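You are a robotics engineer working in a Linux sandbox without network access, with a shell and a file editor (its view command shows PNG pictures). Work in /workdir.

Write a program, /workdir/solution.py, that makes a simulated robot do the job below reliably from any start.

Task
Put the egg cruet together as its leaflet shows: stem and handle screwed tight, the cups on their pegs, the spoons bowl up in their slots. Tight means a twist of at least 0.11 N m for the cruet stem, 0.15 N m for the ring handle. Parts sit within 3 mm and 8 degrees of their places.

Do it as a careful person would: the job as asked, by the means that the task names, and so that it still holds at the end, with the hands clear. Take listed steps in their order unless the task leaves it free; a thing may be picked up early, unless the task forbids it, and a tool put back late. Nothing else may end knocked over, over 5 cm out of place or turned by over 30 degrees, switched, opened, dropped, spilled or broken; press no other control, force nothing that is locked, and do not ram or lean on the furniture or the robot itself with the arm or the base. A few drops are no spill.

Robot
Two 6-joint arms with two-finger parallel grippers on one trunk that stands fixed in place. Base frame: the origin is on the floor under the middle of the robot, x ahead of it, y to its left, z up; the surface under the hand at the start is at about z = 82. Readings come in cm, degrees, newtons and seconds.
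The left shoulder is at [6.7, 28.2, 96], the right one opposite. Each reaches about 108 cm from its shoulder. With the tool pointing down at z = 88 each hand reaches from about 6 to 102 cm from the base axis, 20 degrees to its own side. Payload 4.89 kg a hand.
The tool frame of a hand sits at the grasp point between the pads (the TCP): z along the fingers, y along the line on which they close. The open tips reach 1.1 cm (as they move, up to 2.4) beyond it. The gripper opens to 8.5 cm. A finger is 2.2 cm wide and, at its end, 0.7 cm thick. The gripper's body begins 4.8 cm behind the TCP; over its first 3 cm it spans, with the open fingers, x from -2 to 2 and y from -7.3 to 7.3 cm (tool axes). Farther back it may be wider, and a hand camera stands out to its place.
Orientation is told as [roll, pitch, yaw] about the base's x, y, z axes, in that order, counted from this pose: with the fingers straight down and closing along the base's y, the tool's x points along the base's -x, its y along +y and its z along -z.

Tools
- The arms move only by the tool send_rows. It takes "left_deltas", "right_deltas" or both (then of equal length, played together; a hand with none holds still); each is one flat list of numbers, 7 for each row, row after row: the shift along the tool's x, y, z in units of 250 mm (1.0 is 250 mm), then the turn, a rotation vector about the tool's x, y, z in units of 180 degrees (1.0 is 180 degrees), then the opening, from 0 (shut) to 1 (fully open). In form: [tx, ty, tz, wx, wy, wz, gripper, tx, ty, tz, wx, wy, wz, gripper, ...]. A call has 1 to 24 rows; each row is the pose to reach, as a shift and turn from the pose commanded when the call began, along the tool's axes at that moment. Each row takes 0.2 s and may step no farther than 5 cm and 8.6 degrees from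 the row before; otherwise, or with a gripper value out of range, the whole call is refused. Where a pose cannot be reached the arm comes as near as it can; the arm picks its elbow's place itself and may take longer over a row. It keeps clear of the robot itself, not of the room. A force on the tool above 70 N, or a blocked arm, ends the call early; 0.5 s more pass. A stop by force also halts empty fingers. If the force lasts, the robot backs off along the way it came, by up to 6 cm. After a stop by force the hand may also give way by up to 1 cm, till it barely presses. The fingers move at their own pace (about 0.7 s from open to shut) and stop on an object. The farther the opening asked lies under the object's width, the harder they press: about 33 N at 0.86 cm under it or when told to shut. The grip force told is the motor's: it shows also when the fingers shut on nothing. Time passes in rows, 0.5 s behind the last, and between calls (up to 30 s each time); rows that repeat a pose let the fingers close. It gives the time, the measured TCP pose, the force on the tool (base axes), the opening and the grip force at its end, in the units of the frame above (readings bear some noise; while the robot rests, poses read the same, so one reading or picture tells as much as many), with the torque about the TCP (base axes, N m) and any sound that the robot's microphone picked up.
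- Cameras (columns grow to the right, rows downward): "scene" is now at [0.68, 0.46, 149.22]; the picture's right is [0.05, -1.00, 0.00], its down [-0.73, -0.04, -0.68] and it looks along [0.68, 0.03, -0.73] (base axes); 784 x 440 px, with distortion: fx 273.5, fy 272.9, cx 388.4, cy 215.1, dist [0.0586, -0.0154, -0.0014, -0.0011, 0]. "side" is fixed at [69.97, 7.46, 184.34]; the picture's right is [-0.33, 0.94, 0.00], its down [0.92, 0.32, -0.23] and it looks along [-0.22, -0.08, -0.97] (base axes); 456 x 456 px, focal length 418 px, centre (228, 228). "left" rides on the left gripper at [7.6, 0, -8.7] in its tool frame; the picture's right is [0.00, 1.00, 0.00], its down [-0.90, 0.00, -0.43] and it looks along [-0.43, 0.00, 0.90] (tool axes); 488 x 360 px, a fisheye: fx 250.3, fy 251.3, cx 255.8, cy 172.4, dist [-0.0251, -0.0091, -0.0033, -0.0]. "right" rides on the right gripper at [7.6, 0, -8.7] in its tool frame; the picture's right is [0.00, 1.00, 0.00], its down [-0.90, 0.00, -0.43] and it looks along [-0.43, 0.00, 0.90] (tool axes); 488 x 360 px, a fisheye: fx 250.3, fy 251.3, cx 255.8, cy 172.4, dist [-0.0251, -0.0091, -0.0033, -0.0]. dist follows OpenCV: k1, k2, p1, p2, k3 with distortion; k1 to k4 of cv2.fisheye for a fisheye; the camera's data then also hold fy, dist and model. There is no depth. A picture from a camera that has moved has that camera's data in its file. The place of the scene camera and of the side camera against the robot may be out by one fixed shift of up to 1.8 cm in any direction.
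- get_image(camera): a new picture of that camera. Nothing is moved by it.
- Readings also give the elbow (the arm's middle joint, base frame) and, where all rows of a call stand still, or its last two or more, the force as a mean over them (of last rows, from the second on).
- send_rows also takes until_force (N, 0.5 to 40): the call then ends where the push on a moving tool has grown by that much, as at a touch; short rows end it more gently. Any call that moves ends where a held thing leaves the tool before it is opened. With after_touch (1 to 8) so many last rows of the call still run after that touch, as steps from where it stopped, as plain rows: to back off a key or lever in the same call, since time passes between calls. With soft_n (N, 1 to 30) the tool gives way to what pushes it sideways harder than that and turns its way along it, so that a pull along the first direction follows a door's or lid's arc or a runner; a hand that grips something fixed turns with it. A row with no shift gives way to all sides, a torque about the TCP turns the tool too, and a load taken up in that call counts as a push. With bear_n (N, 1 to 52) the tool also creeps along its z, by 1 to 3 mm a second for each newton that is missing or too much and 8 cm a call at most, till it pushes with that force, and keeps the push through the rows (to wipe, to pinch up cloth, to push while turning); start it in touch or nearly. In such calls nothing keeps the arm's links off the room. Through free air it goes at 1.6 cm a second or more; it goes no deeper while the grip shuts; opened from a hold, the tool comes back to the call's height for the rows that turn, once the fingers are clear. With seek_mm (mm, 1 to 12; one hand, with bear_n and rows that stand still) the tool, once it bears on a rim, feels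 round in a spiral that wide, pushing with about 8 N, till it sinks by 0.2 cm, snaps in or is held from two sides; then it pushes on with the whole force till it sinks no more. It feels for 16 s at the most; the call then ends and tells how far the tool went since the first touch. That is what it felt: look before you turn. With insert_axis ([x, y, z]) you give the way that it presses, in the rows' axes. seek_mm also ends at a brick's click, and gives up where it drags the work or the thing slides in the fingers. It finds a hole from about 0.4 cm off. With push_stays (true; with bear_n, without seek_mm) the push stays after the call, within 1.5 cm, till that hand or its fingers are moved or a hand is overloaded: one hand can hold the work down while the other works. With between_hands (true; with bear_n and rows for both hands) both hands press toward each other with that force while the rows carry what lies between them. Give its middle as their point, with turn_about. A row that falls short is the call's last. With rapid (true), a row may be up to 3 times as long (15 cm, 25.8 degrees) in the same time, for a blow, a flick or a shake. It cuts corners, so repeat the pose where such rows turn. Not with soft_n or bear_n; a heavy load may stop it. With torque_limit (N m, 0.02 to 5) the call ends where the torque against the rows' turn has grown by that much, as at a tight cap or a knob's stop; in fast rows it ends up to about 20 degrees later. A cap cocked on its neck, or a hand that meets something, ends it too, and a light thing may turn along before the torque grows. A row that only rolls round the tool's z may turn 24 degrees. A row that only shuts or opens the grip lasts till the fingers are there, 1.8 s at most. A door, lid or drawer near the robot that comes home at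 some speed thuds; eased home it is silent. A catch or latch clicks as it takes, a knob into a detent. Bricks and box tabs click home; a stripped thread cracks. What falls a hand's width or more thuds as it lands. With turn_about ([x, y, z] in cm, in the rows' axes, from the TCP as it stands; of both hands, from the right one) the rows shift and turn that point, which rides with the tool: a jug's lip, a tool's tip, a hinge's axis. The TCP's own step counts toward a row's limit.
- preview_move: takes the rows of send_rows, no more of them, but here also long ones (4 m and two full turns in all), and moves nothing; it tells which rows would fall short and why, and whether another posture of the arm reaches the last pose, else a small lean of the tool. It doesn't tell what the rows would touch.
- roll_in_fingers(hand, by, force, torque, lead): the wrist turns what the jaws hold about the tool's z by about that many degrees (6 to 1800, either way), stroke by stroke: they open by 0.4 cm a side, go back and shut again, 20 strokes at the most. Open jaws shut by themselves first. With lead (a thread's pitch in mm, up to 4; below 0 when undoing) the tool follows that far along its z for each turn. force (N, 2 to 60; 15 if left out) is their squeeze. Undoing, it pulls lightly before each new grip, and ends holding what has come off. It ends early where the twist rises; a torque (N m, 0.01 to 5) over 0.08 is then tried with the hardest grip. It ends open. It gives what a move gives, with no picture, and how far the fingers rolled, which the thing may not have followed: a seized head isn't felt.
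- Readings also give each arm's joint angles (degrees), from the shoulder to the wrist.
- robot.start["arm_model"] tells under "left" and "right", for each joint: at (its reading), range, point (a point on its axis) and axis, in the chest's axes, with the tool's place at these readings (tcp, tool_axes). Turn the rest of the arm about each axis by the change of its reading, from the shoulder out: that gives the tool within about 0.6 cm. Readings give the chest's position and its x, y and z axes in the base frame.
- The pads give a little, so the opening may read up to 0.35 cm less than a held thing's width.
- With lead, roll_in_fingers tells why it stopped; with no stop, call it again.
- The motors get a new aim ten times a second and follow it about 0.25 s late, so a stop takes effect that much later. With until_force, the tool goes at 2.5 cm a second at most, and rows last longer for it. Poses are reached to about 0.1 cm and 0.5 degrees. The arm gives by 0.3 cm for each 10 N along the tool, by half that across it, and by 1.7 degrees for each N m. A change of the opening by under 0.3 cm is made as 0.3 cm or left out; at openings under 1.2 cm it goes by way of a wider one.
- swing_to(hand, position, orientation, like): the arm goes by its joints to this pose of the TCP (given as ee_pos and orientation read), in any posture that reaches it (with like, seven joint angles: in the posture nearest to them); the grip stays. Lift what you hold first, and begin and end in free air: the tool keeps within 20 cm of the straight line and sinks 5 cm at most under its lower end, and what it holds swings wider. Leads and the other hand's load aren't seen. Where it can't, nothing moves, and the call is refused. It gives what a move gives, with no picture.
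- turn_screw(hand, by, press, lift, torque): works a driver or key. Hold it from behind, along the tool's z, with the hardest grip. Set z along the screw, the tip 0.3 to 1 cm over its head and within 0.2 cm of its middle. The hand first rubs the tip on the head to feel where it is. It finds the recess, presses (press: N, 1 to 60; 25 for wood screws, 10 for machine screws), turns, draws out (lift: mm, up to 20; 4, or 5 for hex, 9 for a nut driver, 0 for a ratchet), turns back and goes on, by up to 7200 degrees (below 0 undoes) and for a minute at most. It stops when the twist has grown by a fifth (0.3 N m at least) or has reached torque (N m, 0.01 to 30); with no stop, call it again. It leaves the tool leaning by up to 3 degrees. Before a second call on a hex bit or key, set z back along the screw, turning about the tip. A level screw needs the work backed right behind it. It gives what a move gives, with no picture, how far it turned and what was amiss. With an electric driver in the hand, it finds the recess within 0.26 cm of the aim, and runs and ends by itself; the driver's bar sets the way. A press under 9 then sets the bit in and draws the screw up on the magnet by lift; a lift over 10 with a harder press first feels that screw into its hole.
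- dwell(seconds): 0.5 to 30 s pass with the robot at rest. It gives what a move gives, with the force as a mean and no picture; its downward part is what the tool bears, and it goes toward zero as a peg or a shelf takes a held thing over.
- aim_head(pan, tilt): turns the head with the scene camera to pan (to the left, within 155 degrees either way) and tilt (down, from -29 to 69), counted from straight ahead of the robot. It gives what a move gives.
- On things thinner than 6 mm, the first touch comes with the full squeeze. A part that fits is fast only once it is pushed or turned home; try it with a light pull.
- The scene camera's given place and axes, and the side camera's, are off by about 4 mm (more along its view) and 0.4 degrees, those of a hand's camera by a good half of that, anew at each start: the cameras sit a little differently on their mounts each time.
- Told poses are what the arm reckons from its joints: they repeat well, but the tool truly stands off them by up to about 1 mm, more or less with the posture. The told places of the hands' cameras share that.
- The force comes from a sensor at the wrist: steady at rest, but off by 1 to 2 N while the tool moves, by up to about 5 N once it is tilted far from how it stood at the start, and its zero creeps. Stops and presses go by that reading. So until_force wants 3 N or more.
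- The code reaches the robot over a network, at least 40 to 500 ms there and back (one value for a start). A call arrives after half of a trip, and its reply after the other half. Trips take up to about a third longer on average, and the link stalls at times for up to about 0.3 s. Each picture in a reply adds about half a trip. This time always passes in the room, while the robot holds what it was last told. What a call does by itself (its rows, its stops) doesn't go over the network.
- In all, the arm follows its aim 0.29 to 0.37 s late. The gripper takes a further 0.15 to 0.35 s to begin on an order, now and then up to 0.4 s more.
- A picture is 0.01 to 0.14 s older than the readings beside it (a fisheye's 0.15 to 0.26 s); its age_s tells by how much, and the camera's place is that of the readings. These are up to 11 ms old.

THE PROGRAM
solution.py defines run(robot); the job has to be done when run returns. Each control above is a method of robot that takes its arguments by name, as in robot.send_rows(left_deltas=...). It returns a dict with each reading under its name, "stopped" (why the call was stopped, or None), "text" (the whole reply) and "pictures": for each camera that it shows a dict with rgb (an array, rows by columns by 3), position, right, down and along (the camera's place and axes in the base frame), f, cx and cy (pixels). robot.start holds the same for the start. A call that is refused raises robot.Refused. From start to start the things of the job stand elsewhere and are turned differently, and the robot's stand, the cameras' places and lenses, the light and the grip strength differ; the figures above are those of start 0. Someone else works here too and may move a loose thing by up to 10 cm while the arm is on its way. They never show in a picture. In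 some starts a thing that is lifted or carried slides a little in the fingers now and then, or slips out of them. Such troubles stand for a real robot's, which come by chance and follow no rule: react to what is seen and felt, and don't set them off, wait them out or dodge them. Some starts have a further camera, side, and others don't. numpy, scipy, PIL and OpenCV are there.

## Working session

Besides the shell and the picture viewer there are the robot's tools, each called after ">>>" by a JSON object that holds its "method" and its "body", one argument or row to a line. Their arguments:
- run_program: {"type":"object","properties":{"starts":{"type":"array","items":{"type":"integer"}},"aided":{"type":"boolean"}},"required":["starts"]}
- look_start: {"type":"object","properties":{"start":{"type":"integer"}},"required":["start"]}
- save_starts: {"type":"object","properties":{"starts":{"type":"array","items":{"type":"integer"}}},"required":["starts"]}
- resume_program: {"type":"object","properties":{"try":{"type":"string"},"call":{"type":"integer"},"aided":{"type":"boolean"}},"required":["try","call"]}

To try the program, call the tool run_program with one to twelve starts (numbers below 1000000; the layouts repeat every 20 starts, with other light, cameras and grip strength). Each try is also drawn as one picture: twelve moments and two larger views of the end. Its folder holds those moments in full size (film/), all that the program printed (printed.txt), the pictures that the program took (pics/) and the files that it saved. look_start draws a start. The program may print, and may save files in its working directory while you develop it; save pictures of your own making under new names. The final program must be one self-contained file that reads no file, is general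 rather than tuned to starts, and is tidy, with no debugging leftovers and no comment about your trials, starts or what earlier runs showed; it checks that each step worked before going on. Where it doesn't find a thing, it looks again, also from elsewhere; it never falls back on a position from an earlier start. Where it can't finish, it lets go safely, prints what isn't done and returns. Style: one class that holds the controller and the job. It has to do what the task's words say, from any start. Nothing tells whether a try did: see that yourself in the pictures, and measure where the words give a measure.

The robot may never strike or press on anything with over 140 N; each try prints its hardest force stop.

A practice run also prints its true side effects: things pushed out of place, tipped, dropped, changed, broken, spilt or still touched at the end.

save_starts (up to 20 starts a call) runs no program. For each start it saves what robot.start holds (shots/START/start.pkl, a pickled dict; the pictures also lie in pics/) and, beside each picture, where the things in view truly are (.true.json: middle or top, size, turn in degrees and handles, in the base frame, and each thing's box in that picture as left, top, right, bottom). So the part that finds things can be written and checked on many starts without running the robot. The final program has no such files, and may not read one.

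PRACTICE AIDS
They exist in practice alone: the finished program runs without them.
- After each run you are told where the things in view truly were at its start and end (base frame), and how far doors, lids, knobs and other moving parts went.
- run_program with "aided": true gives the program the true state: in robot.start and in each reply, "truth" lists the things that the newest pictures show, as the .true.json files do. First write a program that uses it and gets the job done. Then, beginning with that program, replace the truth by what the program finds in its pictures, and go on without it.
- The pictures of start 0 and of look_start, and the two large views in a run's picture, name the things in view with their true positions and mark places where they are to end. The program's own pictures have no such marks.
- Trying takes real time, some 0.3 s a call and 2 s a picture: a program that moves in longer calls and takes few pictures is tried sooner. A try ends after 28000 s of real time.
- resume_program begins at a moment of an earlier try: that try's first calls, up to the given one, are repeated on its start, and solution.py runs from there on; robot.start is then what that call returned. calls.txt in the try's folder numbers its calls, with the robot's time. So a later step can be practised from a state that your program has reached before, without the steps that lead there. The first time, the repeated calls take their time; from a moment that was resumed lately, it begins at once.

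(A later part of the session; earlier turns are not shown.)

>>> {"method": "run_program", "body": {
  "starts": [141,145,147,150,152,153,157,158,159,156,151,154]
}}

```text
start 141: the program ran to its end; ended at 966 s after 464 calls; force stops 0; side effects: none; picture: runs/023_start141/film.png
truly, at the start (base frame, cm): plated egg cup middle [71.9, -38.7, 85.6], turned 90.0 degrees; plated egg cup middle [69.5, -45.7, 85.6], turned -91.0 degrees; plated egg cup middle [68.6, -59.6, 84.6], turned 158.0 degrees; plated egg cup middle [56.3, -42.3, 83.9], turned -96.0 degrees; plated egg cup middle [61.4, -59.7, 84.6], turned 118.0 degrees; plated egg cup middle [57.2, -49.3, 83.9], turned 93.0 degrees; slotted spoon plate middle [57.1, -2.6, 83.7], turned -81.0 degrees; gilt collar middle [63.0, 14.3, 83.6], turned 90.0 degrees; egg spoon middle [68.8, 15.4, 88.6], turned -94.0 degrees; egg spoon middle [68.5, 11.4, 88.6], turned -94.0 degrees; egg spoon middle [68.2, 7.4, 88.6], turned -94.0 degrees; egg spoon middle [67.9, 3.4, 88.6], turned -94.0 degrees; egg spoon middle [67.7, -0.5, 88.6], turned -94.0 degrees; egg spoon middle [67.4, -4.5, 88.6], turned -94.0 degrees; cruet stem middle [59.3, 17.1, 88.6], turned -94.0 degrees; ring handle middle [60.3, 10.2, 83.6], turned -17.0 degrees
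truly, at the end (base frame, cm): plated egg cup middle [59.1, -24.2, 86.0], turned 89.0 degrees; plated egg cup middle [59.4, -17.4, 86.0], turned -121.0 degrees; plated egg cup middle [64.8, -27.8, 86.0], turned 126.0 degrees; plated egg cup middle [70.8, -24.7, 86.0], turned 176.0 degrees; plated egg cup middle [65.4, -14.2, 86.0], turned -173.0 degrees; plated egg cup middle [71.2, -17.9, 86.0], turned -3.0 degrees; slotted spoon plate middle [65.1, -21.0, 92.9], turned -93.0 degrees; gilt collar middle [65.2, -21.0, 94.4], turned 86.0 degrees; egg spoon middle [69.0, -21.3, 91.0], turned 87.0 degrees; egg spoon middle [67.3, -17.8, 91.0], turned 147.0 degrees; egg spoon middle [66.9, -24.4, 91.0], turned 27.0 degrees; egg spoon middle [63.4, -17.5, 91.0], turned -153.0 degrees; egg spoon middle [63.1, -24.3, 91.0], turned -33.0 degrees; egg spoon middle [61.3, -20.9, 91.0], turned -93.0 degrees; cruet stem middle [65.1, -21.0, 90.4], turned -126.0 degrees; ring handle middle [65.1, -21.0, 98.0], turned -7.0 degrees
The cruet is put together.
t=966

start 145: the program ran to its end; ended at 1128 s after 543 calls; force stops 0; side effects: none; picture: runs/023_start145/film.png
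truly, at the start (base frame, cm): plated egg cup middle [65.0, -24.5, 85.6], turned -83.0 degrees; plated egg cup middle [65.9, -32.1, 85.6], turned -83.0 degrees; plated egg cup middle [66.9, -39.6, 85.6], turned -83.0 degrees; plated egg cup middle [59.0, -25.3, 85.6], turned -83.0 degrees; plated egg cup middle [60.0, -32.8, 85.6], turned -83.0 degrees; plated egg cup middle [60.9, -40.4, 85.6], turned -83.0 degrees; slotted spoon plate middle [54.0, 11.4, 83.7], turned -87.0 degrees; gilt collar middle [58.8, 23.9, 83.6], turned -113.0 degrees; egg spoon middle [61.9, 30.0, 88.6], turned -87.0 degrees; egg spoon middle [62.1, 26.1, 88.6], turned -87.0 degrees; egg spoon middle [62.3, 22.1, 88.6], turned -87.0 degrees; egg spoon middle [62.5, 18.1, 88.6], turned -87.0 degrees; egg spoon middle [62.7, 14.1, 88.6], turned -87.0 degrees; egg spoon middle [62.9, 10.1, 88.6], turned -87.0 degrees; cruet stem middle [52.3, 30.6, 88.6], turned -87.0 degrees; ring handle middle [50.9, 22.0, 83.8], turned 60.0 degrees
truly, at the end (base frame, cm): plated egg cup middle [55.1, -10.7, 86.0], turned -36.0 degrees; plated egg cup middle [54.8, -3.9, 86.0], turned -111.0 degrees; plated egg cup middle [66.8, -10.1, 86.0], turned -68.0 degrees; plated egg cup middle [61.1, -13.8, 86.0], turned -95.0 degrees; plated egg cup middle [60.5, -0.2, 86.0], turned -5.0 degrees; plated egg cup middle [66.5, -3.3, 86.0], turned -68.0 degrees; slotted spoon plate middle [60.8, -7.0, 92.9], turned -88.0 degrees; gilt collar middle [60.8, -7.0, 94.4], turned -148.0 degrees; egg spoon middle [64.6, -6.8, 91.0], turned 92.0 degrees; egg spoon middle [62.7, -3.6, 91.0], turned 152.0 degrees; egg spoon middle [62.8, -10.2, 91.0], turned 32.0 degrees; egg spoon middle [58.8, -3.7, 91.0], turned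 -148.0 degrees; egg spoon middle [59.0, -10.3, 91.0], turned -28.0 degrees; egg spoon middle [57.0, -7.0, 91.0], turned -88.0 degrees; cruet stem middle [60.8, -7.0, 90.4], turned -110.0 degrees; ring handle middle [60.8, -7.0, 98.0], turned -5.0 degrees
Setback: stopped in row 4 (right hand): the held thing left the tool; the commanded pose is now the measured one
Setback: the plate is not where it was
Setback: no clear way for the left hand
Setback: stopped in row 3 (left hand): the held thing left the tool; the commanded pose is now the measured one
Setback: stopped in row 5 (right hand): the held thing left the tool; the commanded pose is now the measured one
The cruet is put together.
t=1128

start 147: the program ran to its end; ended at 1059 s after 471 calls; force stops 0; side effects: none; picture: runs/023_start147/film.png
truly, at the start (base frame, cm): plated egg cup middle [82.5, -25.0, 85.6], turned -89.0 degrees; plated egg cup middle [81.8, -46.6, 84.6], turned 10.0 degrees; plated egg cup middle [82.8, -40.2, 85.6], turned -89.0 degrees; plated egg cup middle [75.1, -26.9, 85.6], turned 175.0 degrees; plated egg cup middle [80.6, -34.0, 85.6], turned -3.0 degrees; plated egg cup middle [69.3, -41.2, 83.9], turned 120.0 degrees; slotted spoon plate middle [70.4, 9.1, 83.7], turned -85.0 degrees; gilt collar middle [72.7, 19.9, 83.6], turned -60.0 degrees; egg spoon middle [77.7, 28.0, 88.6], turned -85.0 degrees; egg spoon middle [78.0, 24.0, 88.6], turned -85.0 degrees; egg spoon middle [78.4, 20.0, 88.6], turned -85.0 degrees; egg spoon middle [78.7, 16.0, 88.6], turned -85.0 degrees; egg spoon middle [79.0, 12.0, 88.6], turned -85.0 degrees; egg spoon middle [79.4, 8.0, 88.6], turned -85.0 degrees; cruet stem middle [68.2, 28.2, 88.6], turned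 -85.0 degrees; ring handle middle [72.2, 23.9, 83.6], turned -4.0 degrees
truly, at the end (base frame, cm): plated egg cup middle [71.5, -11.7, 86.0], turned -89.0 degrees; plated egg cup middle [77.2, -1.4, 86.0], turned 72.0 degrees; plated egg cup middle [83.3, -11.6, 86.0], turned -103.0 degrees; plated egg cup middle [77.5, -15.1, 86.0], turned 131.0 degrees; plated egg cup middle [71.4, -5.0, 86.0], turned -16.0 degrees; plated egg cup middle [83.2, -4.7, 86.0], turned 84.0 degrees; slotted spoon plate middle [77.4, -8.3, 92.9], turned -90.0 degrees; gilt collar middle [77.3, -8.2, 94.4], turned -68.0 degrees; egg spoon middle [73.5, -8.3, 91.0], turned -91.0 degrees; egg spoon middle [81.3, -8.3, 91.0], turned 90.0 degrees; egg spoon middle [75.5, -11.7, 91.0], turned -31.0 degrees; egg spoon middle [79.4, -5.0, 91.0], turned 150.0 degrees; egg spoon middle [79.3, -11.6, 91.0], turned 30.0 degrees; egg spoon middle [75.4, -4.9, 91.0], turned -150.0 degrees; cruet stem middle [77.3, -8.2, 90.4], turned -114.0 degrees; ring handle middle [77.3, -8.2, 98.0], turned -94.0 degrees
The cruet is put together.
t=1058

start 150: the program ran to its end; ended at 1162 s after 508 calls; force stops 0; side effects: none; picture: runs/023_start150/film.png
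truly, at the start (base frame, cm): plated egg cup middle [65.6, -36.4, 85.6], turned -91.0 degrees; plated egg cup middle [65.5, -42.7, 85.6], turned -6.0 degrees; plated egg cup middle [65.3, -51.6, 85.6], turned -91.0 degrees; plated egg cup middle [59.6, -36.3, 85.6], turned -91.0 degrees; plated egg cup middle [55.8, -57.9, 84.6], turned -106.0 degrees; plated egg cup middle [52.0, -44.3, 83.9], turned 81.0 degrees; slotted spoon plate middle [53.1, -0.6, 83.7], turned -94.0 degrees; gilt collar middle [59.5, 10.2, 83.6], turned -127.0 degrees; egg spoon middle [63.2, 16.9, 88.6], turned -94.0 degrees; egg spoon middle [62.9, 12.9, 88.6], turned -94.0 degrees; egg spoon middle [62.6, 8.9, 88.6], turned -94.0 degrees; egg spoon middle [62.4, 4.9, 88.6], turned -94.0 degrees; egg spoon middle [62.1, 0.9, 88.6], turned -94.0 degrees; egg spoon middle [61.8, -3.0, 88.6], turned -94.0 degrees; cruet stem middle [53.8, 18.6, 88.6], turned -94.0 degrees; ring handle middle [53.1, 8.1, 85.8], turned -94.0 degrees
truly, at the end (base frame, cm): plated egg cup middle [60.9, -26.2, 86.0], turned -167.0 degrees; plated egg cup middle [55.3, -15.9, 86.0], turned -37.0 degrees; plated egg cup middle [61.2, -12.6, 86.0], turned -29.0 degrees; plated egg cup middle [55.1, -22.6, 86.0], turned -62.0 degrees; plated egg cup middle [66.9, -22.9, 86.0], turned -76.0 degrees; plated egg cup middle [67.1, -16.1, 86.0], turned 50.0 degrees; slotted spoon plate middle [61.1, -19.4, 92.9], turned -151.0 degrees; gilt collar middle [61.1, -19.4, 94.4], turned -113.0 degrees; egg spoon middle [64.9, -19.5, 91.0], turned 88.0 degrees; egg spoon middle [63.0, -16.0, 91.0], turned 148.0 degrees; egg spoon middle [63.0, -22.8, 91.0], turned 29.0 degrees; egg spoon middle [59.3, -15.9, 91.0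], turned -152.0 degrees; egg spoon middle [59.1, -22.7, 91.0], turned -32.0 degrees; egg spoon middle [57.2, -19.4, 91.0], turned -92.0 degrees; cruet stem middle [61.0, -19.4, 90.4], turned -125.0 degrees; ring handle middle [61.0, -19.4, 98.0], turned -145.0 degrees
Setback: the cup is not where it was
Setback: no way to take the handle
The cruet is put together.
t=1162

start 152: the program ran to its end; ended at 983 s after 463 calls; force stops 0; side effects: none; picture: runs/023_start152/film.png
truly, at the start (base frame, cm): plated egg cup middle [67.3, -19.9, 85.6], turned 101.0 degrees; plated egg cup middle [66.9, -41.3, 84.6], turned -92.0 degrees; plated egg cup middle [75.1, -33.7, 85.6], turned -81.0 degrees; plated egg cup middle [74.6, -24.9, 85.6], turned -168.0 degrees; plated egg cup middle [68.1, -27.1, 85.6], turned -81.0 degrees; plated egg cup middle [69.2, -34.6, 85.6], turned -81.0 degrees; slotted spoon plate middle [60.5, 15.3, 83.7], turned -85.0 degrees; gilt collar middle [62.9, 27.0, 83.6], turned -134.0 degrees; egg spoon middle [67.5, 34.3, 88.6], turned -85.0 degrees; egg spoon middle [67.9, 30.3, 88.6], turned -85.0 degrees; egg spoon middle [68.3, 26.3, 88.6], turned -85.0 degrees; egg spoon middle [68.6, 22.3, 88.6], turned -85.0 degrees; egg spoon middle [69.0, 18.3, 88.6], turned -85.0 degrees; egg spoon middle [69.4, 14.3, 88.6], turned -85.0 degrees; cruet stem middle [58.0, 34.4, 88.6], turned -85.0 degrees; ring handle middle [57.3, 25.4, 83.6], turned -50.0 degrees
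truly, at the end (base frame, cm): plated egg cup middle [61.9, 0.0, 86.0], turned 106.0 degrees; plated egg cup middle [73.6, 1.1, 86.0], turned -68.0 degrees; plated egg cup middle [67.4, 3.9, 86.0], turned -31.0 degrees; plated egg cup middle [62.4, -6.8, 86.0], turned -119.0 degrees; plated egg cup middle [68.7, -9.7, 86.0], turned -91.0 degrees; plated egg cup middle [74.1, -5.7, 86.0], turned -92.0 degrees; slotted spoon plate middle [68.0, -2.8, 92.9], turned -85.0 degrees; gilt collar middle [68.0, -2.9, 94.4], turned -175.0 degrees; egg spoon middle [71.9, -2.6, 91.0], turned 95.0 degrees; egg spoon middle [70.1, -6.0, 91.0], turned 35.0 degrees; egg spoon middle [69.6, 0.7, 91.0], turned 155.0 degrees; egg spoon middle [66.3, -6.3, 91.0], turned -25.0 degrees; egg spoon middle [64.1, -3.2, 91.0], turned -86.0 degrees; egg spoon middle [65.8, 0.3, 91.0], turned -146.0 degrees; cruet stem middle [68.0, -2.9, 90.4], turned -109.0 degrees; ring handle middle [68.0, -2.9, 98.0], turned 136.0 degrees
Setback: the cup is not where it was
The cruet is put together.
t=983

start 153: the program ran to its end; ended at 1061 s after 499 calls; force stops 0; side effects: none; picture: runs/023_start153/film.png
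truly, at the start (base frame, cm): plated egg cup middle [72.8, -26.3, 85.6], turned -91.0 degrees; plated egg cup middle [72.6, -33.9, 85.6], turned -91.0 degrees; plated egg cup middle [72.4, -41.5, 85.6], turned -91.0 degrees; plated egg cup middle [58.9, -26.9, 83.9], turned 57.0 degrees; plated egg cup middle [66.6, -33.7, 85.6], turned -91.0 degrees; plated egg cup middle [65.6, -48.2, 84.6], turned 174.0 degrees; slotted spoon plate middle [62.1, 9.6, 83.7], turned -89.0 degrees; gilt collar middle [62.2, 20.2, 83.6], turned -149.0 degrees; egg spoon middle [70.8, 27.9, 88.6], turned -89.0 degrees; egg spoon middle [70.8, 23.9, 88.6], turned -89.0 degrees; egg spoon middle [70.8, 19.9, 88.6], turned -89.0 degrees; egg spoon middle [70.9, 15.9, 88.6], turned -89.0 degrees; egg spoon middle [70.9, 11.9, 88.6], turned -89.0 degrees; egg spoon middle [70.9, 7.9, 88.6], turned -89.0 degrees; cruet stem middle [61.3, 28.8, 88.6], turned -89.0 degrees; ring handle middle [66.2, 25.4, 83.6], turned -17.0 degrees
truly, at the end (base frame, cm): plated egg cup middle [62.4, -12.5, 86.0], turned -79.0 degrees; plated egg cup middle [62.6, -5.7, 86.0], turned -138.0 degrees; plated egg cup middle [68.6, -2.5, 86.0], turned -28.0 degrees; plated egg cup middle [74.3, -6.1, 86.0], turned -60.0 degrees; plated egg cup middle [68.1, -16.1, 86.0], turned -139.0 degrees; plated egg cup middle [74.2, -12.9, 86.0], turned -177.0 degrees; slotted spoon plate middle [68.4, -9.3, 92.9], turned -92.0 degrees; gilt collar middle [68.4, -9.3, 94.4], turned 179.0 degrees; egg spoon middle [72.3, -9.4, 91.0], turned 87.0 degrees; egg spoon middle [70.2, -12.6, 91.0], turned 27.0 degrees; egg spoon middle [70.6, -6.0, 91.0], turned 147.0 degrees; egg spoon middle [66.6, -5.9, 91.0], turned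 -153.0 degrees; egg spoon middle [66.4, -12.5, 91.0], turned -33.0 degrees; egg spoon middle [64.6, -9.1, 91.0], turned -93.0 degrees; cruet stem middle [68.3, -9.3, 90.4], turned -121.0 degrees; ring handle middle [68.3, -9.3, 98.0], turned -54.0 degrees
The cruet is put together.
t=1060

start 157: the program ran to its end; ended at 993 s after 422 calls; force stops 0; side effects: none; picture: runs/023_start157/film.png
truly, at the start (base frame, cm): plated egg cup middle [75.4, -22.0, 85.6], turned -84.0 degrees; plated egg cup middle [76.2, -29.6, 85.6], turned -84.0 degrees; plated egg cup middle [72.3, -44.4, 84.6], turned -104.0 degrees; plated egg cup middle [69.4, -22.7, 85.6], turned -84.0 degrees; plated egg cup middle [68.4, -30.6, 85.6], turned -167.0 degrees; plated egg cup middle [71.0, -37.8, 85.6], turned -84.0 degrees; slotted spoon plate middle [59.6, 11.7, 83.7], turned -83.0 degrees; gilt collar middle [60.3, 26.8, 83.6], turned -61.0 degrees; egg spoon middle [66.0, 30.9, 88.6], turned -83.0 degrees; egg spoon middle [66.6, 26.9, 88.6], turned -83.0 degrees; egg spoon middle [67.1, 22.9, 88.6], turned -83.0 degrees; egg spoon middle [67.6, 19.0, 88.6], turned -83.0 degrees; egg spoon middle [68.1, 15.0, 88.6], turned -83.0 degrees; egg spoon middle [68.6, 11.0, 88.6], turned -83.0 degrees; cruet stem middle [56.5, 30.6, 88.6], turned -83.0 degrees; ring handle middle [57.8, 20.2, 85.8], turned -83.0 degrees
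truly, at the end (base frame, cm): plated egg cup middle [63.5, -9.6, 86.0], turned -49.0 degrees; plated egg cup middle [62.8, -2.9, 86.0], turned -124.0 degrees; plated egg cup middle [74.5, -1.7, 86.0], turned -78.0 degrees; plated egg cup middle [69.6, -12.5, 86.0], turned -154.0 degrees; plated egg cup middle [68.2, 1.1, 86.0], turned -120.0 degrees; plated egg cup middle [75.2, -8.5, 86.0], turned -49.0 degrees; slotted spoon plate middle [68.9, -5.7, 92.9], turned -85.0 degrees; gilt collar middle [68.9, -5.6, 94.4], turned -23.0 degrees; egg spoon middle [71.2, -8.9, 91.0], turned 35.0 degrees; egg spoon middle [72.8, -5.4, 91.0], turned 95.0 degrees; egg spoon middle [70.6, -2.3, 91.0], turned 155.0 degrees; egg spoon middle [66.8, -2.6, 91.0], turned -145.0 degrees; egg spoon middle [67.4, -9.1, 91.0], turned -25.0 degrees; egg spoon middle [65.2, -6.0, 91.0], turned -84.0 degrees; cruet stem middle [68.9, -5.7, 90.4], turned -107.0 degrees; ring handle middle [68.9, -5.7, 98.0], turned -90.0 degrees
Setback: the cup is not where it was
The cruet is put together.
t=993

start 158: the program ran to its end; ended at 1152 s after 538 calls; force stops 0; side effects: none; picture: runs/023_start158/film.png
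truly, at the start (base frame, cm): plated egg cup middle [61.6, -34.2, 85.6], turned -94.0 degrees; plated egg cup middle [61.2, -41.7, 85.6], turned -94.0 degrees; plated egg cup middle [60.7, -49.3, 85.6], turned -94.0 degrees; plated egg cup middle [55.7, -33.8, 85.6], turned -94.0 degrees; plated egg cup middle [55.2, -41.4, 85.6], turned -94.0 degrees; plated egg cup middle [50.8, -55.1, 83.9], turned -34.0 degrees; slotted spoon plate middle [54.5, 4.4, 83.7], turned -175.0 degrees; gilt collar middle [58.2, 13.3, 83.6], turned 130.0 degrees; egg spoon middle [62.6, 20.2, 88.6], turned -92.0 degrees; egg spoon middle [62.4, 16.2, 88.6], turned -92.0 degrees; egg spoon middle [62.3, 12.2, 88.6], turned -92.0 degrees; egg spoon middle [62.1, 8.2, 88.6], turned -92.0 degrees; egg spoon middle [61.9, 4.2, 88.6], turned -92.0 degrees; egg spoon middle [61.8, 0.2, 88.6], turned -92.0 degrees; cruet stem middle [53.1, 21.6, 88.6], turned -92.0 degrees; ring handle middle [58.2, 21.1, 83.6], turned -41.0 degrees
truly, at the end (base frame, cm): plated egg cup middle [52.4, -13.0, 86.0], turned -111.0 degrees; plated egg cup middle [58.4, -9.9, 86.0], turned -76.0 degrees; plated egg cup middle [63.9, -20.3, 86.0], turned -79.0 degrees; plated egg cup middle [52.1, -19.8, 86.0], turned -36.0 degrees; plated egg cup middle [57.9, -23.4, 86.0], turned -126.0 degrees; plated egg cup middle [64.1, -13.5, 86.0], turned 16.0 degrees; slotted spoon plate middle [58.1, -16.6, 92.9], turned -152.0 degrees; gilt collar middle [58.1, -16.6, 94.4], turned 149.0 degrees; egg spoon middle [62.0, -16.7, 91.0], turned 87.0 degrees; egg spoon middle [60.2, -13.4, 91.0], turned 147.0 degrees; egg spoon middle [60.0, -20.1, 91.0], turned 28.0 degrees; egg spoon middle [56.3, -13.2, 91.0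], turned -152.0 degrees; egg spoon middle [56.0, -19.9, 91.0], turned -32.0 degrees; egg spoon middle [54.2, -16.5, 91.0], turned -93.0 degrees; cruet stem middle [58.1, -16.6, 90.4], turned -123.0 degrees; ring handle middle [58.1, -16.6, 98.0], turned 50.0 degrees
Setback: the left hand fell short
Setback: the left hand fell short
Setback: the left hand fell short
Setback: the left hand fell short
Setback: the left hand fell short
The cruet is put together.
t=1152

start 159: the program ran to its end; ended at 1004 s after 488 calls; force stops 0; side effects: none; picture: runs/023_start159/film.png
truly, at the start (base frame, cm): plated egg cup middle [73.9, -17.6, 85.6], turned -84.0 degrees; plated egg cup middle [74.7, -25.2, 85.6], turned -84.0 degrees; plated egg cup middle [75.5, -32.7, 85.6], turned -84.0 degrees; plated egg cup middle [66.5, -22.9, 85.6], turned 58.0 degrees; plated egg cup middle [69.0, -29.6, 85.6], turned -108.0 degrees; plated egg cup middle [72.7, -39.7, 84.6], turned 41.0 degrees; slotted spoon plate middle [59.1, 17.1, 83.7], turned -85.0 degrees; gilt collar middle [59.8, 25.7, 83.6], turned -47.0 degrees; egg spoon middle [66.2, 36.0, 88.6], turned -85.0 degrees; egg spoon middle [66.6, 32.0, 88.6], turned -85.0 degrees; egg spoon middle [66.9, 28.1, 88.6], turned -85.0 degrees; egg spoon middle [67.3, 24.1, 88.6], turned -85.0 degrees; egg spoon middle [67.7, 20.1, 88.6], turned -85.0 degrees; egg spoon middle [68.0, 16.1, 88.6], turned -85.0 degrees; cruet stem middle [56.6, 36.1, 88.6], turned -85.0 degrees; ring handle middle [61.9, 30.8, 83.6], turned 61.0 degrees
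truly, at the end (base frame, cm): plated egg cup middle [61.2, 1.2, 86.0], turned -96.0 degrees; plated egg cup middle [68.0, -8.5, 86.0], turned -124.0 degrees; plated egg cup middle [73.4, -4.6, 86.0], turned -100.0 degrees; plated egg cup middle [61.8, -5.6, 86.0], turned 122.0 degrees; plated egg cup middle [66.8, 5.1, 86.0], turned -58.0 degrees; plated egg cup middle [72.9, 2.2, 86.0], turned 61.0 degrees; slotted spoon plate middle [67.4, -1.7, 92.9], turned -25.0 degrees; gilt collar middle [67.4, -1.7, 94.4], turned -13.0 degrees; egg spoon middle [71.2, -1.5, 91.0], turned 94.0 degrees; egg spoon middle [69.6, -4.9, 91.0], turned 34.0 degrees; egg spoon middle [69.1, 1.7, 91.0], turned 154.0 degrees; egg spoon middle [65.7, -5.3, 91.0], turned -26.0 degrees; egg spoon middle [63.5, -2.1, 91.0], turned -86.0 degrees; egg spoon middle [65.2, 1.5, 91.0], turned -146.0 degrees; cruet stem middle [67.3, -1.7, 90.4], turned -125.0 degrees; ring handle middle [67.3, -1.7, 98.0], turned 45.0 degrees
The cruet is put together.
t=1004

start 156: the program ran to its end; ended at 1256 s after 575 calls; force stops 0; side effects: none; picture: runs/023_start156/film.png
truly, at the start (base frame, cm): plated egg cup middle [53.2, -61.6, 84.6], turned 113.0 degrees; plated egg cup middle [62.5, -47.8, 85.6], turned -93.0 degrees; plated egg cup middle [62.0, -55.4, 85.6], turned -93.0 degrees; plated egg cup middle [64.2, -40.2, 85.6], turned -147.0 degrees; plated egg cup middle [56.5, -47.4, 85.6], turned -93.0 degrees; plated egg cup middle [56.1, -55.0, 85.6], turned -93.0 degrees; slotted spoon plate middle [53.6, -4.3, 83.7], turned -96.0 degrees; gilt collar middle [60.0, 12.2, 83.6], turned -117.0 degrees; egg spoon middle [64.2, 13.0, 88.6], turned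 -96.0 degrees; egg spoon middle [63.8, 9.0, 88.6], turned -96.0 degrees; egg spoon middle [63.4, 5.0, 88.6], turned -96.0 degrees; egg spoon middle [63.0, 1.0, 88.6], turned -96.0 degrees; egg spoon middle [62.6, -3.0, 88.6], turned -96.0 degrees; egg spoon middle [62.2, -6.9, 88.6], turned -96.0 degrees; cruet stem middle [54.8, 14.9, 88.6], turned -96.0 degrees; ring handle middle [55.7, 3.7, 83.6], turned 29.0 degrees
truly, at the end (base frame, cm): plated egg cup middle [65.1, -20.0, 86.0], turned 156.0 degrees; plated egg cup middle [53.2, -19.4, 86.0], turned -125.0 degrees; plated egg cup middle [64.8, -26.8, 86.0], turned -81.0 degrees; plated egg cup middle [53.0, -26.2, 86.0], turned -149.0 degrees; plated egg cup middle [58.7, -29.9, 86.0], turned -95.0 degrees; plated egg cup middle [59.3, -16.3, 86.0], turned -66.0 degrees; slotted spoon plate middle [59.1, -23.1, 92.9], turned -153.0 degrees; gilt collar middle [59.0, -23.1, 94.4], turned -104.0 degrees; egg spoon middle [62.9, -23.2, 91.0], turned 87.0 degrees; egg spoon middle [61.2, -19.9, 91.0], turned 148.0 degrees; egg spoon middle [60.8, -26.6, 91.0], turned 27.0 degrees; egg spoon middle [57.3, -19.6, 91.0], turned -153.0 degrees; egg spoon middle [57.0, -26.4, 91.0], turned -33.0 degrees; egg spoon middle [55.2, -22.8, 91.0], turned -93.0 degrees; cruet stem middle [59.0, -23.1, 90.4], turned -128.0 degrees; ring handle middle [59.0, -23.1, 98.0], turned 93.0 degrees
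Setback: the spoon does not go onto its seat
The cruet is put together.
t=1255

start 151: the program ran to its end; ended at 1143 s after 479 calls; force stops 0; side effects: none; picture: runs/023_start151/film.png
truly, at the start (base frame, cm): plated egg cup middle [72.6, -24.3, 84.8], turned -31.0 degrees; plated egg cup middle [67.3, -31.5, 85.6], turned -87.0 degrees; plated egg cup middle [68.2, -37.5, 85.6], turned -174.0 degrees; plated egg cup middle [55.6, -24.6, 83.9], turned -89.0 degrees; plated egg cup middle [60.7, -45.8, 84.6], turned -2.0 degrees; plated egg cup middle [68.3, -45.4, 84.6], turned -159.0 degrees; slotted spoon plate middle [52.3, 11.0, 83.7], turned -87.0 degrees; gilt collar middle [57.3, 26.7, 83.6], turned 47.0 degrees; egg spoon middle [60.2, 29.6, 88.6], turned -87.0 degrees; egg spoon middle [60.4, 25.6, 88.6], turned -87.0 degrees; egg spoon middle [60.6, 21.7, 88.6], turned -87.0 degrees; egg spoon middle [60.8, 17.7, 88.6], turned -87.0 degrees; egg spoon middle [61.0, 13.7, 88.6], turned -87.0 degrees; egg spoon middle [61.2, 9.7, 88.6], turned -87.0 degrees; cruet stem middle [50.6, 30.2, 88.6], turned -87.0 degrees; ring handle middle [51.2, 19.7, 85.8], turned -87.0 degrees
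truly, at the end (base frame, cm): plated egg cup middle [67.3, -10.5, 86.0], turned 0.0 degrees; plated egg cup middle [55.6, -11.0, 86.0], turned -24.0 degrees; plated egg cup middle [61.6, -14.2, 86.0], turned 141.0 degrees; plated egg cup middle [67.0, -3.7, 86.0], turned -81.0 degrees; plated egg cup middle [61.1, -0.5, 86.0], turned 61.0 degrees; plated egg cup middle [55.3, -4.1, 86.0], turned 173.0 degrees; slotted spoon plate middle [61.3, -7.3, 92.9], turned -28.0 degrees; gilt collar middle [61.3, -7.3, 94.4], turned 94.0 degrees; egg spoon middle [65.2, -7.2, 91.0], turned 92.0 degrees; egg spoon middle [63.3, -10.5, 91.0], turned 32.0 degrees; egg spoon middle [63.1, -3.9, 91.0], turned 152.0 degrees; egg spoon middle [59.3, -4.0, 91.0], turned -148.0 degrees; egg spoon middle [59.6, -10.7, 91.0], turned -28.0 degrees; egg spoon middle [57.5, -7.4, 91.0], turned -88.0 degrees; cruet stem middle [61.3, -7.3, 90.4], turned -115.0 degrees; ring handle middle [61.3, -7.3, 98.0], turned -80.0 degrees
The cruet is put together.
t=1143

start 154: the program ran to its end; ended at 1103 s after 473 calls; force stops 0; side effects: none; picture: runs/023_start154/film.png
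truly, at the start (base frame, cm): plated egg cup middle [81.5, -24.4, 85.6], turned -95.0 degrees; plated egg cup middle [80.4, -29.9, 85.6], turned -99.0 degrees; plated egg cup middle [80.1, -39.5, 85.6], turned -95.0 degrees; plated egg cup middle [75.5, -23.8, 85.6], turned -95.0 degrees; plated egg cup middle [74.9, -31.4, 85.6], turned -95.0 degrees; plated egg cup middle [75.2, -45.4, 84.6], turned -71.0 degrees; slotted spoon plate middle [74.2, 12.2, 83.7], turned -95.0 degrees; gilt collar middle [81.5, 21.9, 83.6], turned -97.0 degrees; egg spoon middle [84.6, 29.5, 88.6], turned -95.0 degrees; egg spoon middle [84.2, 25.5, 88.6], turned -95.0 degrees; egg spoon middle [83.9, 21.5, 88.6], turned -95.0 degrees; egg spoon middle [83.5, 17.5, 88.6], turned -95.0 degrees; egg spoon middle [83.1, 13.6, 88.6], turned -95.0 degrees; egg spoon middle [82.8, 9.6, 88.6], turned -95.0 degrees; cruet stem middle [75.2, 31.3, 88.6], turned -95.0 degrees; ring handle middle [76.0, 20.9, 83.6], turned 50.0 degrees
truly, at the end (base frame, cm): plated egg cup middle [72.7, -3.2, 86.0], turned -175.0 degrees; plated egg cup middle [77.7, -13.9, 86.0], turned -150.0 degrees; plated egg cup middle [78.9, -0.3, 86.0], turned -34.0 degrees; plated egg cup middle [72.1, -10.0, 86.0], turned -40.0 degrees; plated egg cup middle [83.9, -11.0, 86.0], turned -101.0 degrees; plated egg cup middle [84.5, -4.3, 86.0], turned -61.0 degrees; slotted spoon plate middle [78.3, -7.1, 92.9], turned -37.0 degrees; gilt collar middle [78.2, -7.0, 94.4], turned 180.0 degrees; egg spoon middle [76.7, -3.5, 91.0], turned -157.0 degrees; egg spoon middle [79.8, -10.5, 91.0], turned 23.0 degrees; egg spoon middle [80.7, -4.1, 91.0], turned 143.0 degrees; egg spoon middle [75.9, -10.1, 91.0],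 turned -37.0 degrees; egg spoon middle [82.1, -7.6, 91.0], turned 83.0 degrees; egg spoon middle [74.6, -6.6, 91.0], turned -97.0 degrees; cruet stem middle [78.3, -7.1, 90.4], turned -131.0 degrees; ring handle middle [78.3, -7.1, 98.0], turned -10.0 degrees
The cruet is put together.
t=1103
```

```bash
cd /workdir/dev; mkdir -p bak023; cp p*.py bak023/; for s in 145 150 156 158; do echo == $s; ./L 023_$s 0 3000 '^!! (fetch|recover|advance|screw|inspect|take_stock)|> recover' 110; done
```

```text
== 145
!! fetch Setback stopped in row 4 (right hand): the held thing left the tool; the commanded pose is now the me
> recover t=427
!! fetch Setback the plate is not where it was
> recover t=452
!! fetch Setback no clear way for the left hand
> recover t=478
!! fetch Setback stopped in row 3 (left hand): the held thing left the tool; the commanded pose is now the mea
> recover t=509
!! fetch Setback stopped in row 5 (right hand): the held thing left the tool; the commanded pose is now the me
> recover t=582
== 150
!! fetch Setback the cup is not where it was
> recover t=441
!! fetch Setback no way to take the handle
> recover t=653
== 156
!! fetch Setback the spoon does not go onto its seat
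> recover t=1054
== 158
!! fetch Setback the left hand fell short
> recover t=576
!! fetch Setback the left hand fell short
> recover t=593
!! fetch Setback the left hand fell short
> recover t=610
!! fetch Setback the left hand fell short
> recover t=628
!! fetch Setback the left hand fell short
> recover t=645
```

```bash
cd /workdir/dev; ./L 023_158 555 596 '.' 200 | head -50; echo; ./L 023_158 640 700 '^>|t=6[56]' 200 | head -30
```

```text
. t=555.0 r n=15 {until_force: 4} [58.28 -16.62 96.54] [0.0 -10.1 12.9] F [0.4 0.6 0.8] Tz -0.01 w 2.04 STOP15 force
= True
. t=556.6 r n=1 [58.27 -16.62 96.54] [0.0 -10.1 12.9] F [0.1 0.3 0.6] Tz -0.01 w 3.56
. t=558.0 r n=3 [57.81 -16.78 99.23] [0.0 -10.1 12.9] F [0.7 0.1 0.1] Tz -0.03 w 3.56
. view 73 right
. shown collar 0 [0.75]
> fetch t=558 handle
> beds t=558 handle@<[60.15 23.38 83.87] z[-0.67 -0.74 -0.06] x[0.74 -0.67 -0.03]> [[left,None,<[38.73 0.13 82.] x[1. 0 0.]>],[left,None,<[38.73 0.13 82.] x[0.97 0.26 0.]>],[left,None,<[38.73 0.13 82.
= [[left,None,<[38.73 2.97 83.04] z[0 -0.99 -0.12] x[1. 0 0.]>],[right,None,<[38.73 2.97 83.04] z[0 -0.99 -0.12] x[1. 0 0.]>],[left,None,<[37.31 -2.34 83.04] z[0.5 0.86 -0.12] x[-0.87 0.5 0.]>],[right
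> carry t=558 {hand=left part=handle@<[60.15 23.38 83.87] z[-0.67 -0.74 -0.06] x[0.74 -0.67 -0.03]>
> take t=558 {hand=left part=handle@<[60.15 23.38 83.87] z[-0.67 -0.74 -0.06] x[0.74 -0.67 -0.03]>
> approach t=558 left handle@<[60.15 23.38 83.87] z[-0.67 -0.74 -0.06] x[0.74 -0.67 -0.03]>
. t=567.6 r n=14 [42.09 -60.06 111.97] [0.1 -0.1 0.1] F [0.3 0.1 0.0] Tz 0.0 w 3.56
. t=570.8 l n=11 [56.37 22.56 95.74] [0.0 -0.1 -62.1] F [0.0 -0.2 0.4] Tz 0.02 w 8.53
. view 74 left
. t=574.6 l n=20 [50.44 12.7 95.77] [4.4 61.1 -126.9] F [0.8 4.0 -3.0] Tz -0.33 w 5.52
. TEXT left hand out of reach approached as far as the arm can: row 13 (row 13: the arm would meet the robots body; short by 0.4 cm and 3.0 degrees)
. t=575.9 l n=4 [52.53 14.95 91.09] [2.0 62.5 -129.7] F [0.7 3.1 -2.6] Tz -0.26 w 5.52
. TEXT left hand out of reach approached as far as the arm can: row 2 (row 2: the arm would meet the robots body; short by 1.7 cm and 1.0 degrees)
!! approach Setback the left hand fell short
!! take Setback the left hand fell short
!! carry Setback the left hand fell short
!! fetch Setback the left hand fell short
> recover t=576
. t=578.7 l n=5 {until_force: 10} [49.49 11.69 93.38] [2.0 62.6 -129.8] F [1.3 3.6 -3.1] Tz -0.24 w 5.52
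> fetch t=579 handle
> beds t=579 handle@<[60.15 23.38 83.87] z[-0.67 -0.74 -0.06] x[0.74 -0.67 -0.03]> [[left,None,<[38.73 0.13 82.] x[1. 0 0.]>],[left,None,<[38.73 0.13 82.] x[0.97 0.26 0.]>],[left,None,<[38.73 0.13 82.
= [[left,None,<[38.73 2.97 83.04] z[0 -0.99 -0.12] x[1. 0 0.]>],[right,None,<[38.73 2.97 83.04] z[0 -0.99 -0.12] x[1. 0 0.]>],[left,None,<[37.31 -2.34 83.04] z[0.5 0.86 -0.12] x[-0.87 0.5 0.]>],[right
> carry t=579 {hand=left part=handle@<[60.15 23.38 83.87] z[-0.67 -0.74 -0.06] x[0.74 -0.67 -0.03]>
> take t=579 {hand=left part=handle@<[60.15 23.38 83.87] z[-0.67 -0.74 -0.06] x[0.74 -0.67 -0.03]>
> approach t=579 left handle@<[60.15 23.38 83.87] z[-0.67 -0.74 -0.06] x[0.74 -0.67 -0.03]>
. t=588.1 l n=14 [56.51 22.58 95.73] [-0.1 0.0 -62.1] F [-0.6 -1.1 0.2] Tz -0.01 w 8.53
. view 75 left
. t=592.0 l n=20 [50.41 12.72 95.63] [4.4 61.2 -126.8] F [0.4 3.6 -2.7] Tz -0.3 w 5.52
. TEXT left hand out of reach approached as far as the arm can: row 13 (row 13: the arm would meet the robots body; short by 0.4 cm and 3.0 degrees)
. t=593.1 l n=4 [52.5 14.93 91.09] [1.9 62.6 -129.8] F [0.6 3.0 -2.6] Tz -0.26 w 5.52
. TEXT left hand out of reach approached as far as the arm can: row 2 (row 2: the arm would meet the robots body; short by 1.6 cm and 1.0 degrees)
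!! approach Setback the left hand fell short
!! take Setback the left hand fell short
!! carry Setback the left hand fell short
!! fetch Setback the left hand fell short
> recover t=593
. t=596.0 l n=6 {until_force: 10} [49.52 11.59 93.33] [1.9 62.7 -129.8] F [1.1 3.8 -3.2] Tz -0.27 w 5.52
> fetch t=596 handle
> beds t=596 handle@<[60.15 23.38 83.87] z[-0.67 -0.74 -0.06] x[0.74 -0.67 -0.03]> [[left,None,<[38.73 0.13 82.] x[1. 0 0.]>],[left,None,<[38.73 0.13 82.] x[0.97 0.26 0.]>],[left,None,<[38.73 0.13 82.
= [[left,None,<[38.73 2.97 83.04] z[0 -0.99 -0.12] x[1. 0 0.]>],[right,None,<[38.73 2.97 83.04] z[0 -0.99 -0.12] x[1. 0 0.]>],[left,None,<[37.31 -2.34 83.04] z[0.5 0.86 -0.12] x[-0.87 0.5 0.]>],[right
> carry t=596 {hand=left part=handle@<[60.15 23.38 83.87] z[-0.67 -0.74 -0.06] x[0.74 -0.67 -0.03]>
> take t=596 {hand=left part=handle@<[60.15 23.38 83.87] z[-0.67 -0.74 -0.06] x[0.74 -0.67 -0.03]>
> approach t=596 left handle@<[60.15 23.38 83.87] z[-0.67 -0.74 -0.06] x[0.74 -0.67 -0.03]>

> recover t=645
> fetch t=648 handle
> beds t=648 handle@<[60.15 23.38 83.87] z[-0.67 -0.74 -0.06] x[0.74 -0.67 -0.03]> [[left,None,<[38.73 0.13 82.] x[1. 0 0.]>],[left,None,<[38.73 0.13 82.] x[0.97 0.26 0.]>],[left,None,<[38.73 0.13 82.
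> rake t=648 handle@<[60.15 23.38 83.87] z[-0.67 -0.74 -0.06] x[0.74 -0.67 -0.03]>
. t=657.7 l n=15 [56.86 23.04 95.81] [0.2 -0.1 -55.1] F [-0.4 -0.5 0.6] Tz 0.01 w 8.53
. t=660.6 l n=9 [57.72 21.28 92.11] [0.3 -0.3 0.0] F [-0.4 -0.7 0.7] Tz 0.0 w 8.53
. t=663.6 l n=9 [55.94 17.99 99.39] [-0.2 0.1 55.1] F [-0.3 -0.3 0.3] Tz 0.0 w 8.53
> plan_rake t=664 handle@<[60.08 23.38 83.95] z[-0.66 -0.75 -0.09] x[0.75 -0.65 -0.07]>
. t=667.1 l n=10 [54.95 20.67 89.33] [0.0 -29.9 -2.1] F [1.2 0.0 -0.6] Tz -0.01 w 0.0
> forget t=675 handle@<[60.08 23.38 83.95] z[-0.66 -0.75 -0.09] x[0.75 -0.65 -0.07]>
> examine t=675 handle [[55.01 18.05 83.69]] 0.38
> fetch t=684 handle
> carry t=684 {hand=left part=handle@<[57.26 20.39 84.01] z[-0.68 -0.72 -0.1] x[0.73 -0.69 -0.01]>
> take t=684 {hand=left part=handle@<[57.26 20.39 84.01] z[-0.68 -0.72 -0.1] x[0.73 -0.69 -0.01]>
> approach t=684 left handle@<[57.26 20.39 84.01] z[-0.68 -0.72 -0.1] x[0.73 -0.69 -0.01]>
```

```bash
cd /workdir/dev; ./L 023_150 0 760 'handle' 200 | head -24; echo; ./L 023_145 415 530 '^>|^!!|TRUE|found|next|TEXT|likeness' 170 | head -70
```

```text
> survey t=34 [[60.46 1.68 85.],[60.65 13.68 85.]] 30 [plate,stem,spoon,collar,handle] 0.38
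. next handle 0.42 off -1.00 <[61.18 -5.95 82.19] x[-0.42 0.91 0.]>
> examine t=54 handle [[61.18 -5.95 85.06],[70.48 4.9 83.57],[63.07 20 85.06],[70.3 4.96 83.56],[70 4.88 83.41],[70.1 8.16 83.4],..34] 0.38
. next handle 0.42 off -1.00 <[68.25 -0.68 84.43] z[0.02 1. 0.03] x[-0.73 0 0.69]>
. next handle 0.30 off -1.00 <[72.09 0.16 83.76] z[-0.99 -0.02 -0.1] x[0.02 -1. -0.01]>
. next handle 0.46 off -1.00 <[71.1 14.98 84.27] z[-1. 0.03 -0.05] x[0.01 -0.72 -0.69]>
. next handle 0.39 off -1.00 <[71.28 15.01 84.2] z[-1. 0.03 -0.] x[-0.02 -0.86 -0.51]>
. found 0.46 off -1.00 handle@<[71.1 14.98 84.27] z[-1. 0.03 -0.05] x[0.01 -0.72 -0.69]>
. next handle 0.42 off -1.00 <[68.25 -0.68 84.43] z[0.02 1. 0.03] x[-0.73 0 0.69]>
> fetch t=632 handle
> beds t=632 handle@<[71.1 14.98 84.27] z[-1. 0.03 -0.05] x[0.01 -0.72 -0.69]> [[left,None,<[41.38 -3.01 82.] x[1. 0 0.]>],[left,None,<[41.38 -3.01 82.] x[0.97 0.26 0.]>],[left,None,<[41.38 -3.01 82.]
> rake t=632 handle@<[71.1 14.98 84.27] z[-1. 0.03 -0.05] x[0.01 -0.72 -0.69]>
> plan_rake t=653 handle@<[71.34 14.96 84.57] z[-0.99 0.1 -0.06] x[-0.04 -0.74 -0.67]>
> forget t=653 handle@<[71.34 14.96 84.57] z[-0.99 0.1 -0.06] x[-0.04 -0.74 -0.67]>
!! rake Setback no way to take the handle
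!! fetch Setback no way to take the handle
> fetch t=657 handle
> hunt t=657 handle
> survey t=657 [[68.48 15.25 84.]] 27 [handle] 0.47
. next handle 0.34 off -1.00 <[70.18 15.07 83.04] x[-0.96 0.27 0.]>
> examine t=667 handle [[70.21 4.9 83.48],[70.25 4.88 83.41],[69.87 4.45 83.],[69.33 17.77 83.98],[69.33 17.77 83.98],[69.75 4.89 83.4],..15] 0.47
. next handle 0.37 off -1.00 <[69.8 10.96 83.12] z[-0.03 -0.99 0.11] x[1. -0.02 0.05]>
. next handle 0.38 off -1.00 <[71.21 14.96 84.2] z[-1. 0.06 0.03] x[-0.04 -0.92 0.39]>
. next handle 0.41 off -1.00 <[69.7 1.8 83.11] z[0.12 0.98 -0.16] x[-0.99 0.11 -0.09]>

. likeness 0.88 last 0.90
> lower t=425 {hand=right part=plate@<[54.01 11.44 82.95] x[1. 0.05 0.]>
!! lower Setback stopped in row 4 (right hand): the held thing left the tool; the commanded pose is now the measured one
!! carry Setback stopped in row 4 (right hand): the held thing left the tool; the commanded pose is now the measured one
!! fetch Setback stopped in row 4 (right hand): the held thing left the tool; the commanded pose is now the measured one
> recover t=427
> forget t=427 plate@<[54.09 11.44 98.33] x[1. 0.05 0.]>
> fetch t=431 plate
> hunt t=431 plate
> survey t=431 [[54.09 11.44 84.]] 27 [plate] 0.47
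. found 0.89 off -1.00 plate@<[53.99 11.52 82.94] x[1. 0.05 0.]>
. next plate 0.27 off -1.00 <[65.2 10.82 82.76] x[0.69 0.73 0.]>
> examine t=445 plate [[53.99 11.52 83.74],[54.15 11.43 82.99]] 0.47
> fetch t=445 plate
> carry t=445 {hand=left part=plate@<[53.99 11.52 82.94] x[1. 0.05 0.]>
> take t=445 {hand=left part=plate@<[53.99 11.52 82.94] x[1. 0.05 0.]>
> approach t=445 left plate@<[53.99 11.52 82.94] x[1. 0.05 0.]>
> forget t=452 plate@<[53.99 11.52 82.94] x[1. 0.05 0.]>
!! approach Setback the plate is not where it was
!! take Setback the plate is not where it was
!! carry Setback the plate is not where it was
!! fetch Setback the plate is not where it was
> recover t=452
> fetch t=456 plate
> hunt t=456 plate
> survey t=456 [[53.99 11.52 84.]] 27 [plate] 0.47
. found 0.93 off -1.00 plate@<[56.95 16.34 82.96] x[1. 0.04 0.]>
. next plate 0.27 off -1.00 <[64.8 12.83 82.79] x[0.88 0.48 0.]>
> examine t=464 plate [[56.95 16.34 83.76],[57.35 16.48 82.99]] 0.47
> fetch t=464 plate
> carry t=464 {hand=left part=plate@<[56.95 16.34 82.96] x[1. 0.04 0.]>
> take t=464 {hand=left part=plate@<[56.95 16.34 82.96] x[1. 0.04 0.]>
> approach t=464 left plate@<[56.95 16.34 82.96] x[1. 0.04 0.]>
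. likeness 0.89 last 0.93
> lower t=478 {hand=left part=plate@<[56.91 16.31 82.95] x[1. 0.04 0.]>
!! lower Setback no clear way for the left hand
!! carry Setback no clear way for the left hand
!! fetch Setback no clear way for the left hand
> recover t=478
> set_aside t=478 {hand=left part=plate@<[56.91 16.31 82.95] x[1. 0.04 0.]> grasp={pinch={height=1.20 ahead=0.00} spin=0 lean=0 slant=0.00 cost=0.00} seat=0 target=<[60.7
> lower t=478 {hand=left part=plate@<[56.91 16.31 82.95] x[1. 0.04 0.]>
> steer t=481 left <[40.42 -0.07 85.38] z[0 0 -1.] x[-0.89 0.46 -0.01]> [0.06 0 2.93] inf
> forget t=484 plate@<[40.4 -0.08 82.06] x[0.89 -0.47 0.01]>
> fetch t=489 plate
> hunt t=489 plate
> survey t=489 [[40.4 -0.08 84.]] 27 [plate] 0.47
. found 0.90 off -1.00 plate@<[40.43 -0.07 81.99] x[0.84 0.54 0.]>
. next plate 0.26 off -1.00 <[52.34 10.07 82.76] x[0.77 0.64 0.]>
> examine t=496 plate [[40.43 -0.07 82.79],[40.15 -0.09 83.56]] 0.47
> fetch t=496 plate
> carry t=496 {hand=left part=plate@<[40.43 -0.07 81.99] x[0.84 0.54 0.]>
> take t=496 {hand=left part=plate@<[40.43 -0.07 81.99] x[0.84 0.54 0.]>
> approach t=496 left plate@<[40.43 -0.07 81.99] x[0.84 0.54 0.]>
. likeness 0.89 last 0.87
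!! take Setback stopped in row 3 (left hand): the held thing left the tool; the commanded pose is now the measured one
!! carry Setback stopped in row 3 (left hand): the held thing left the tool; the commanded pose is now the measured one
!! fetch Setback stopped in row 3 (left hand): the held thing left the tool; the commanded pose is now the measured one
> recover t=509
> forget t=509 plate@<[40.34 -0.12 84.54] x[0.84 0.54 0.]>
> fetch t=513 plate
> hunt t=513 plate
> survey t=513 [[40.34 -0.12 84.]] 27 [plate] 0.47
. found 0.87 off -1.00 plate@<[40.4 0.02 82.01] x[0.85 0.53 0.]>
. next plate 0.25 off -1.00 <[52.29 9.73 83.01] x[0.72 0.69 0.]>
> examine t=521 plate [[40.4 0.02 82.81],[40.12 0.02 83.56]] 0.47
> fetch t=521 plate
> carry t=521 {hand=left part=plate@<[40.4 0.02 82.01] x[0.85 0.53 0.]>
> take t=521 {hand=left part=plate@<[40.4 0.02 82.01] x[0.85 0.53 0.]>
> approach t=521 left plate@<[40.4 0.02 82.01] x[0.85 0.53 0.]>
. likeness 0.87 last 0.89
```

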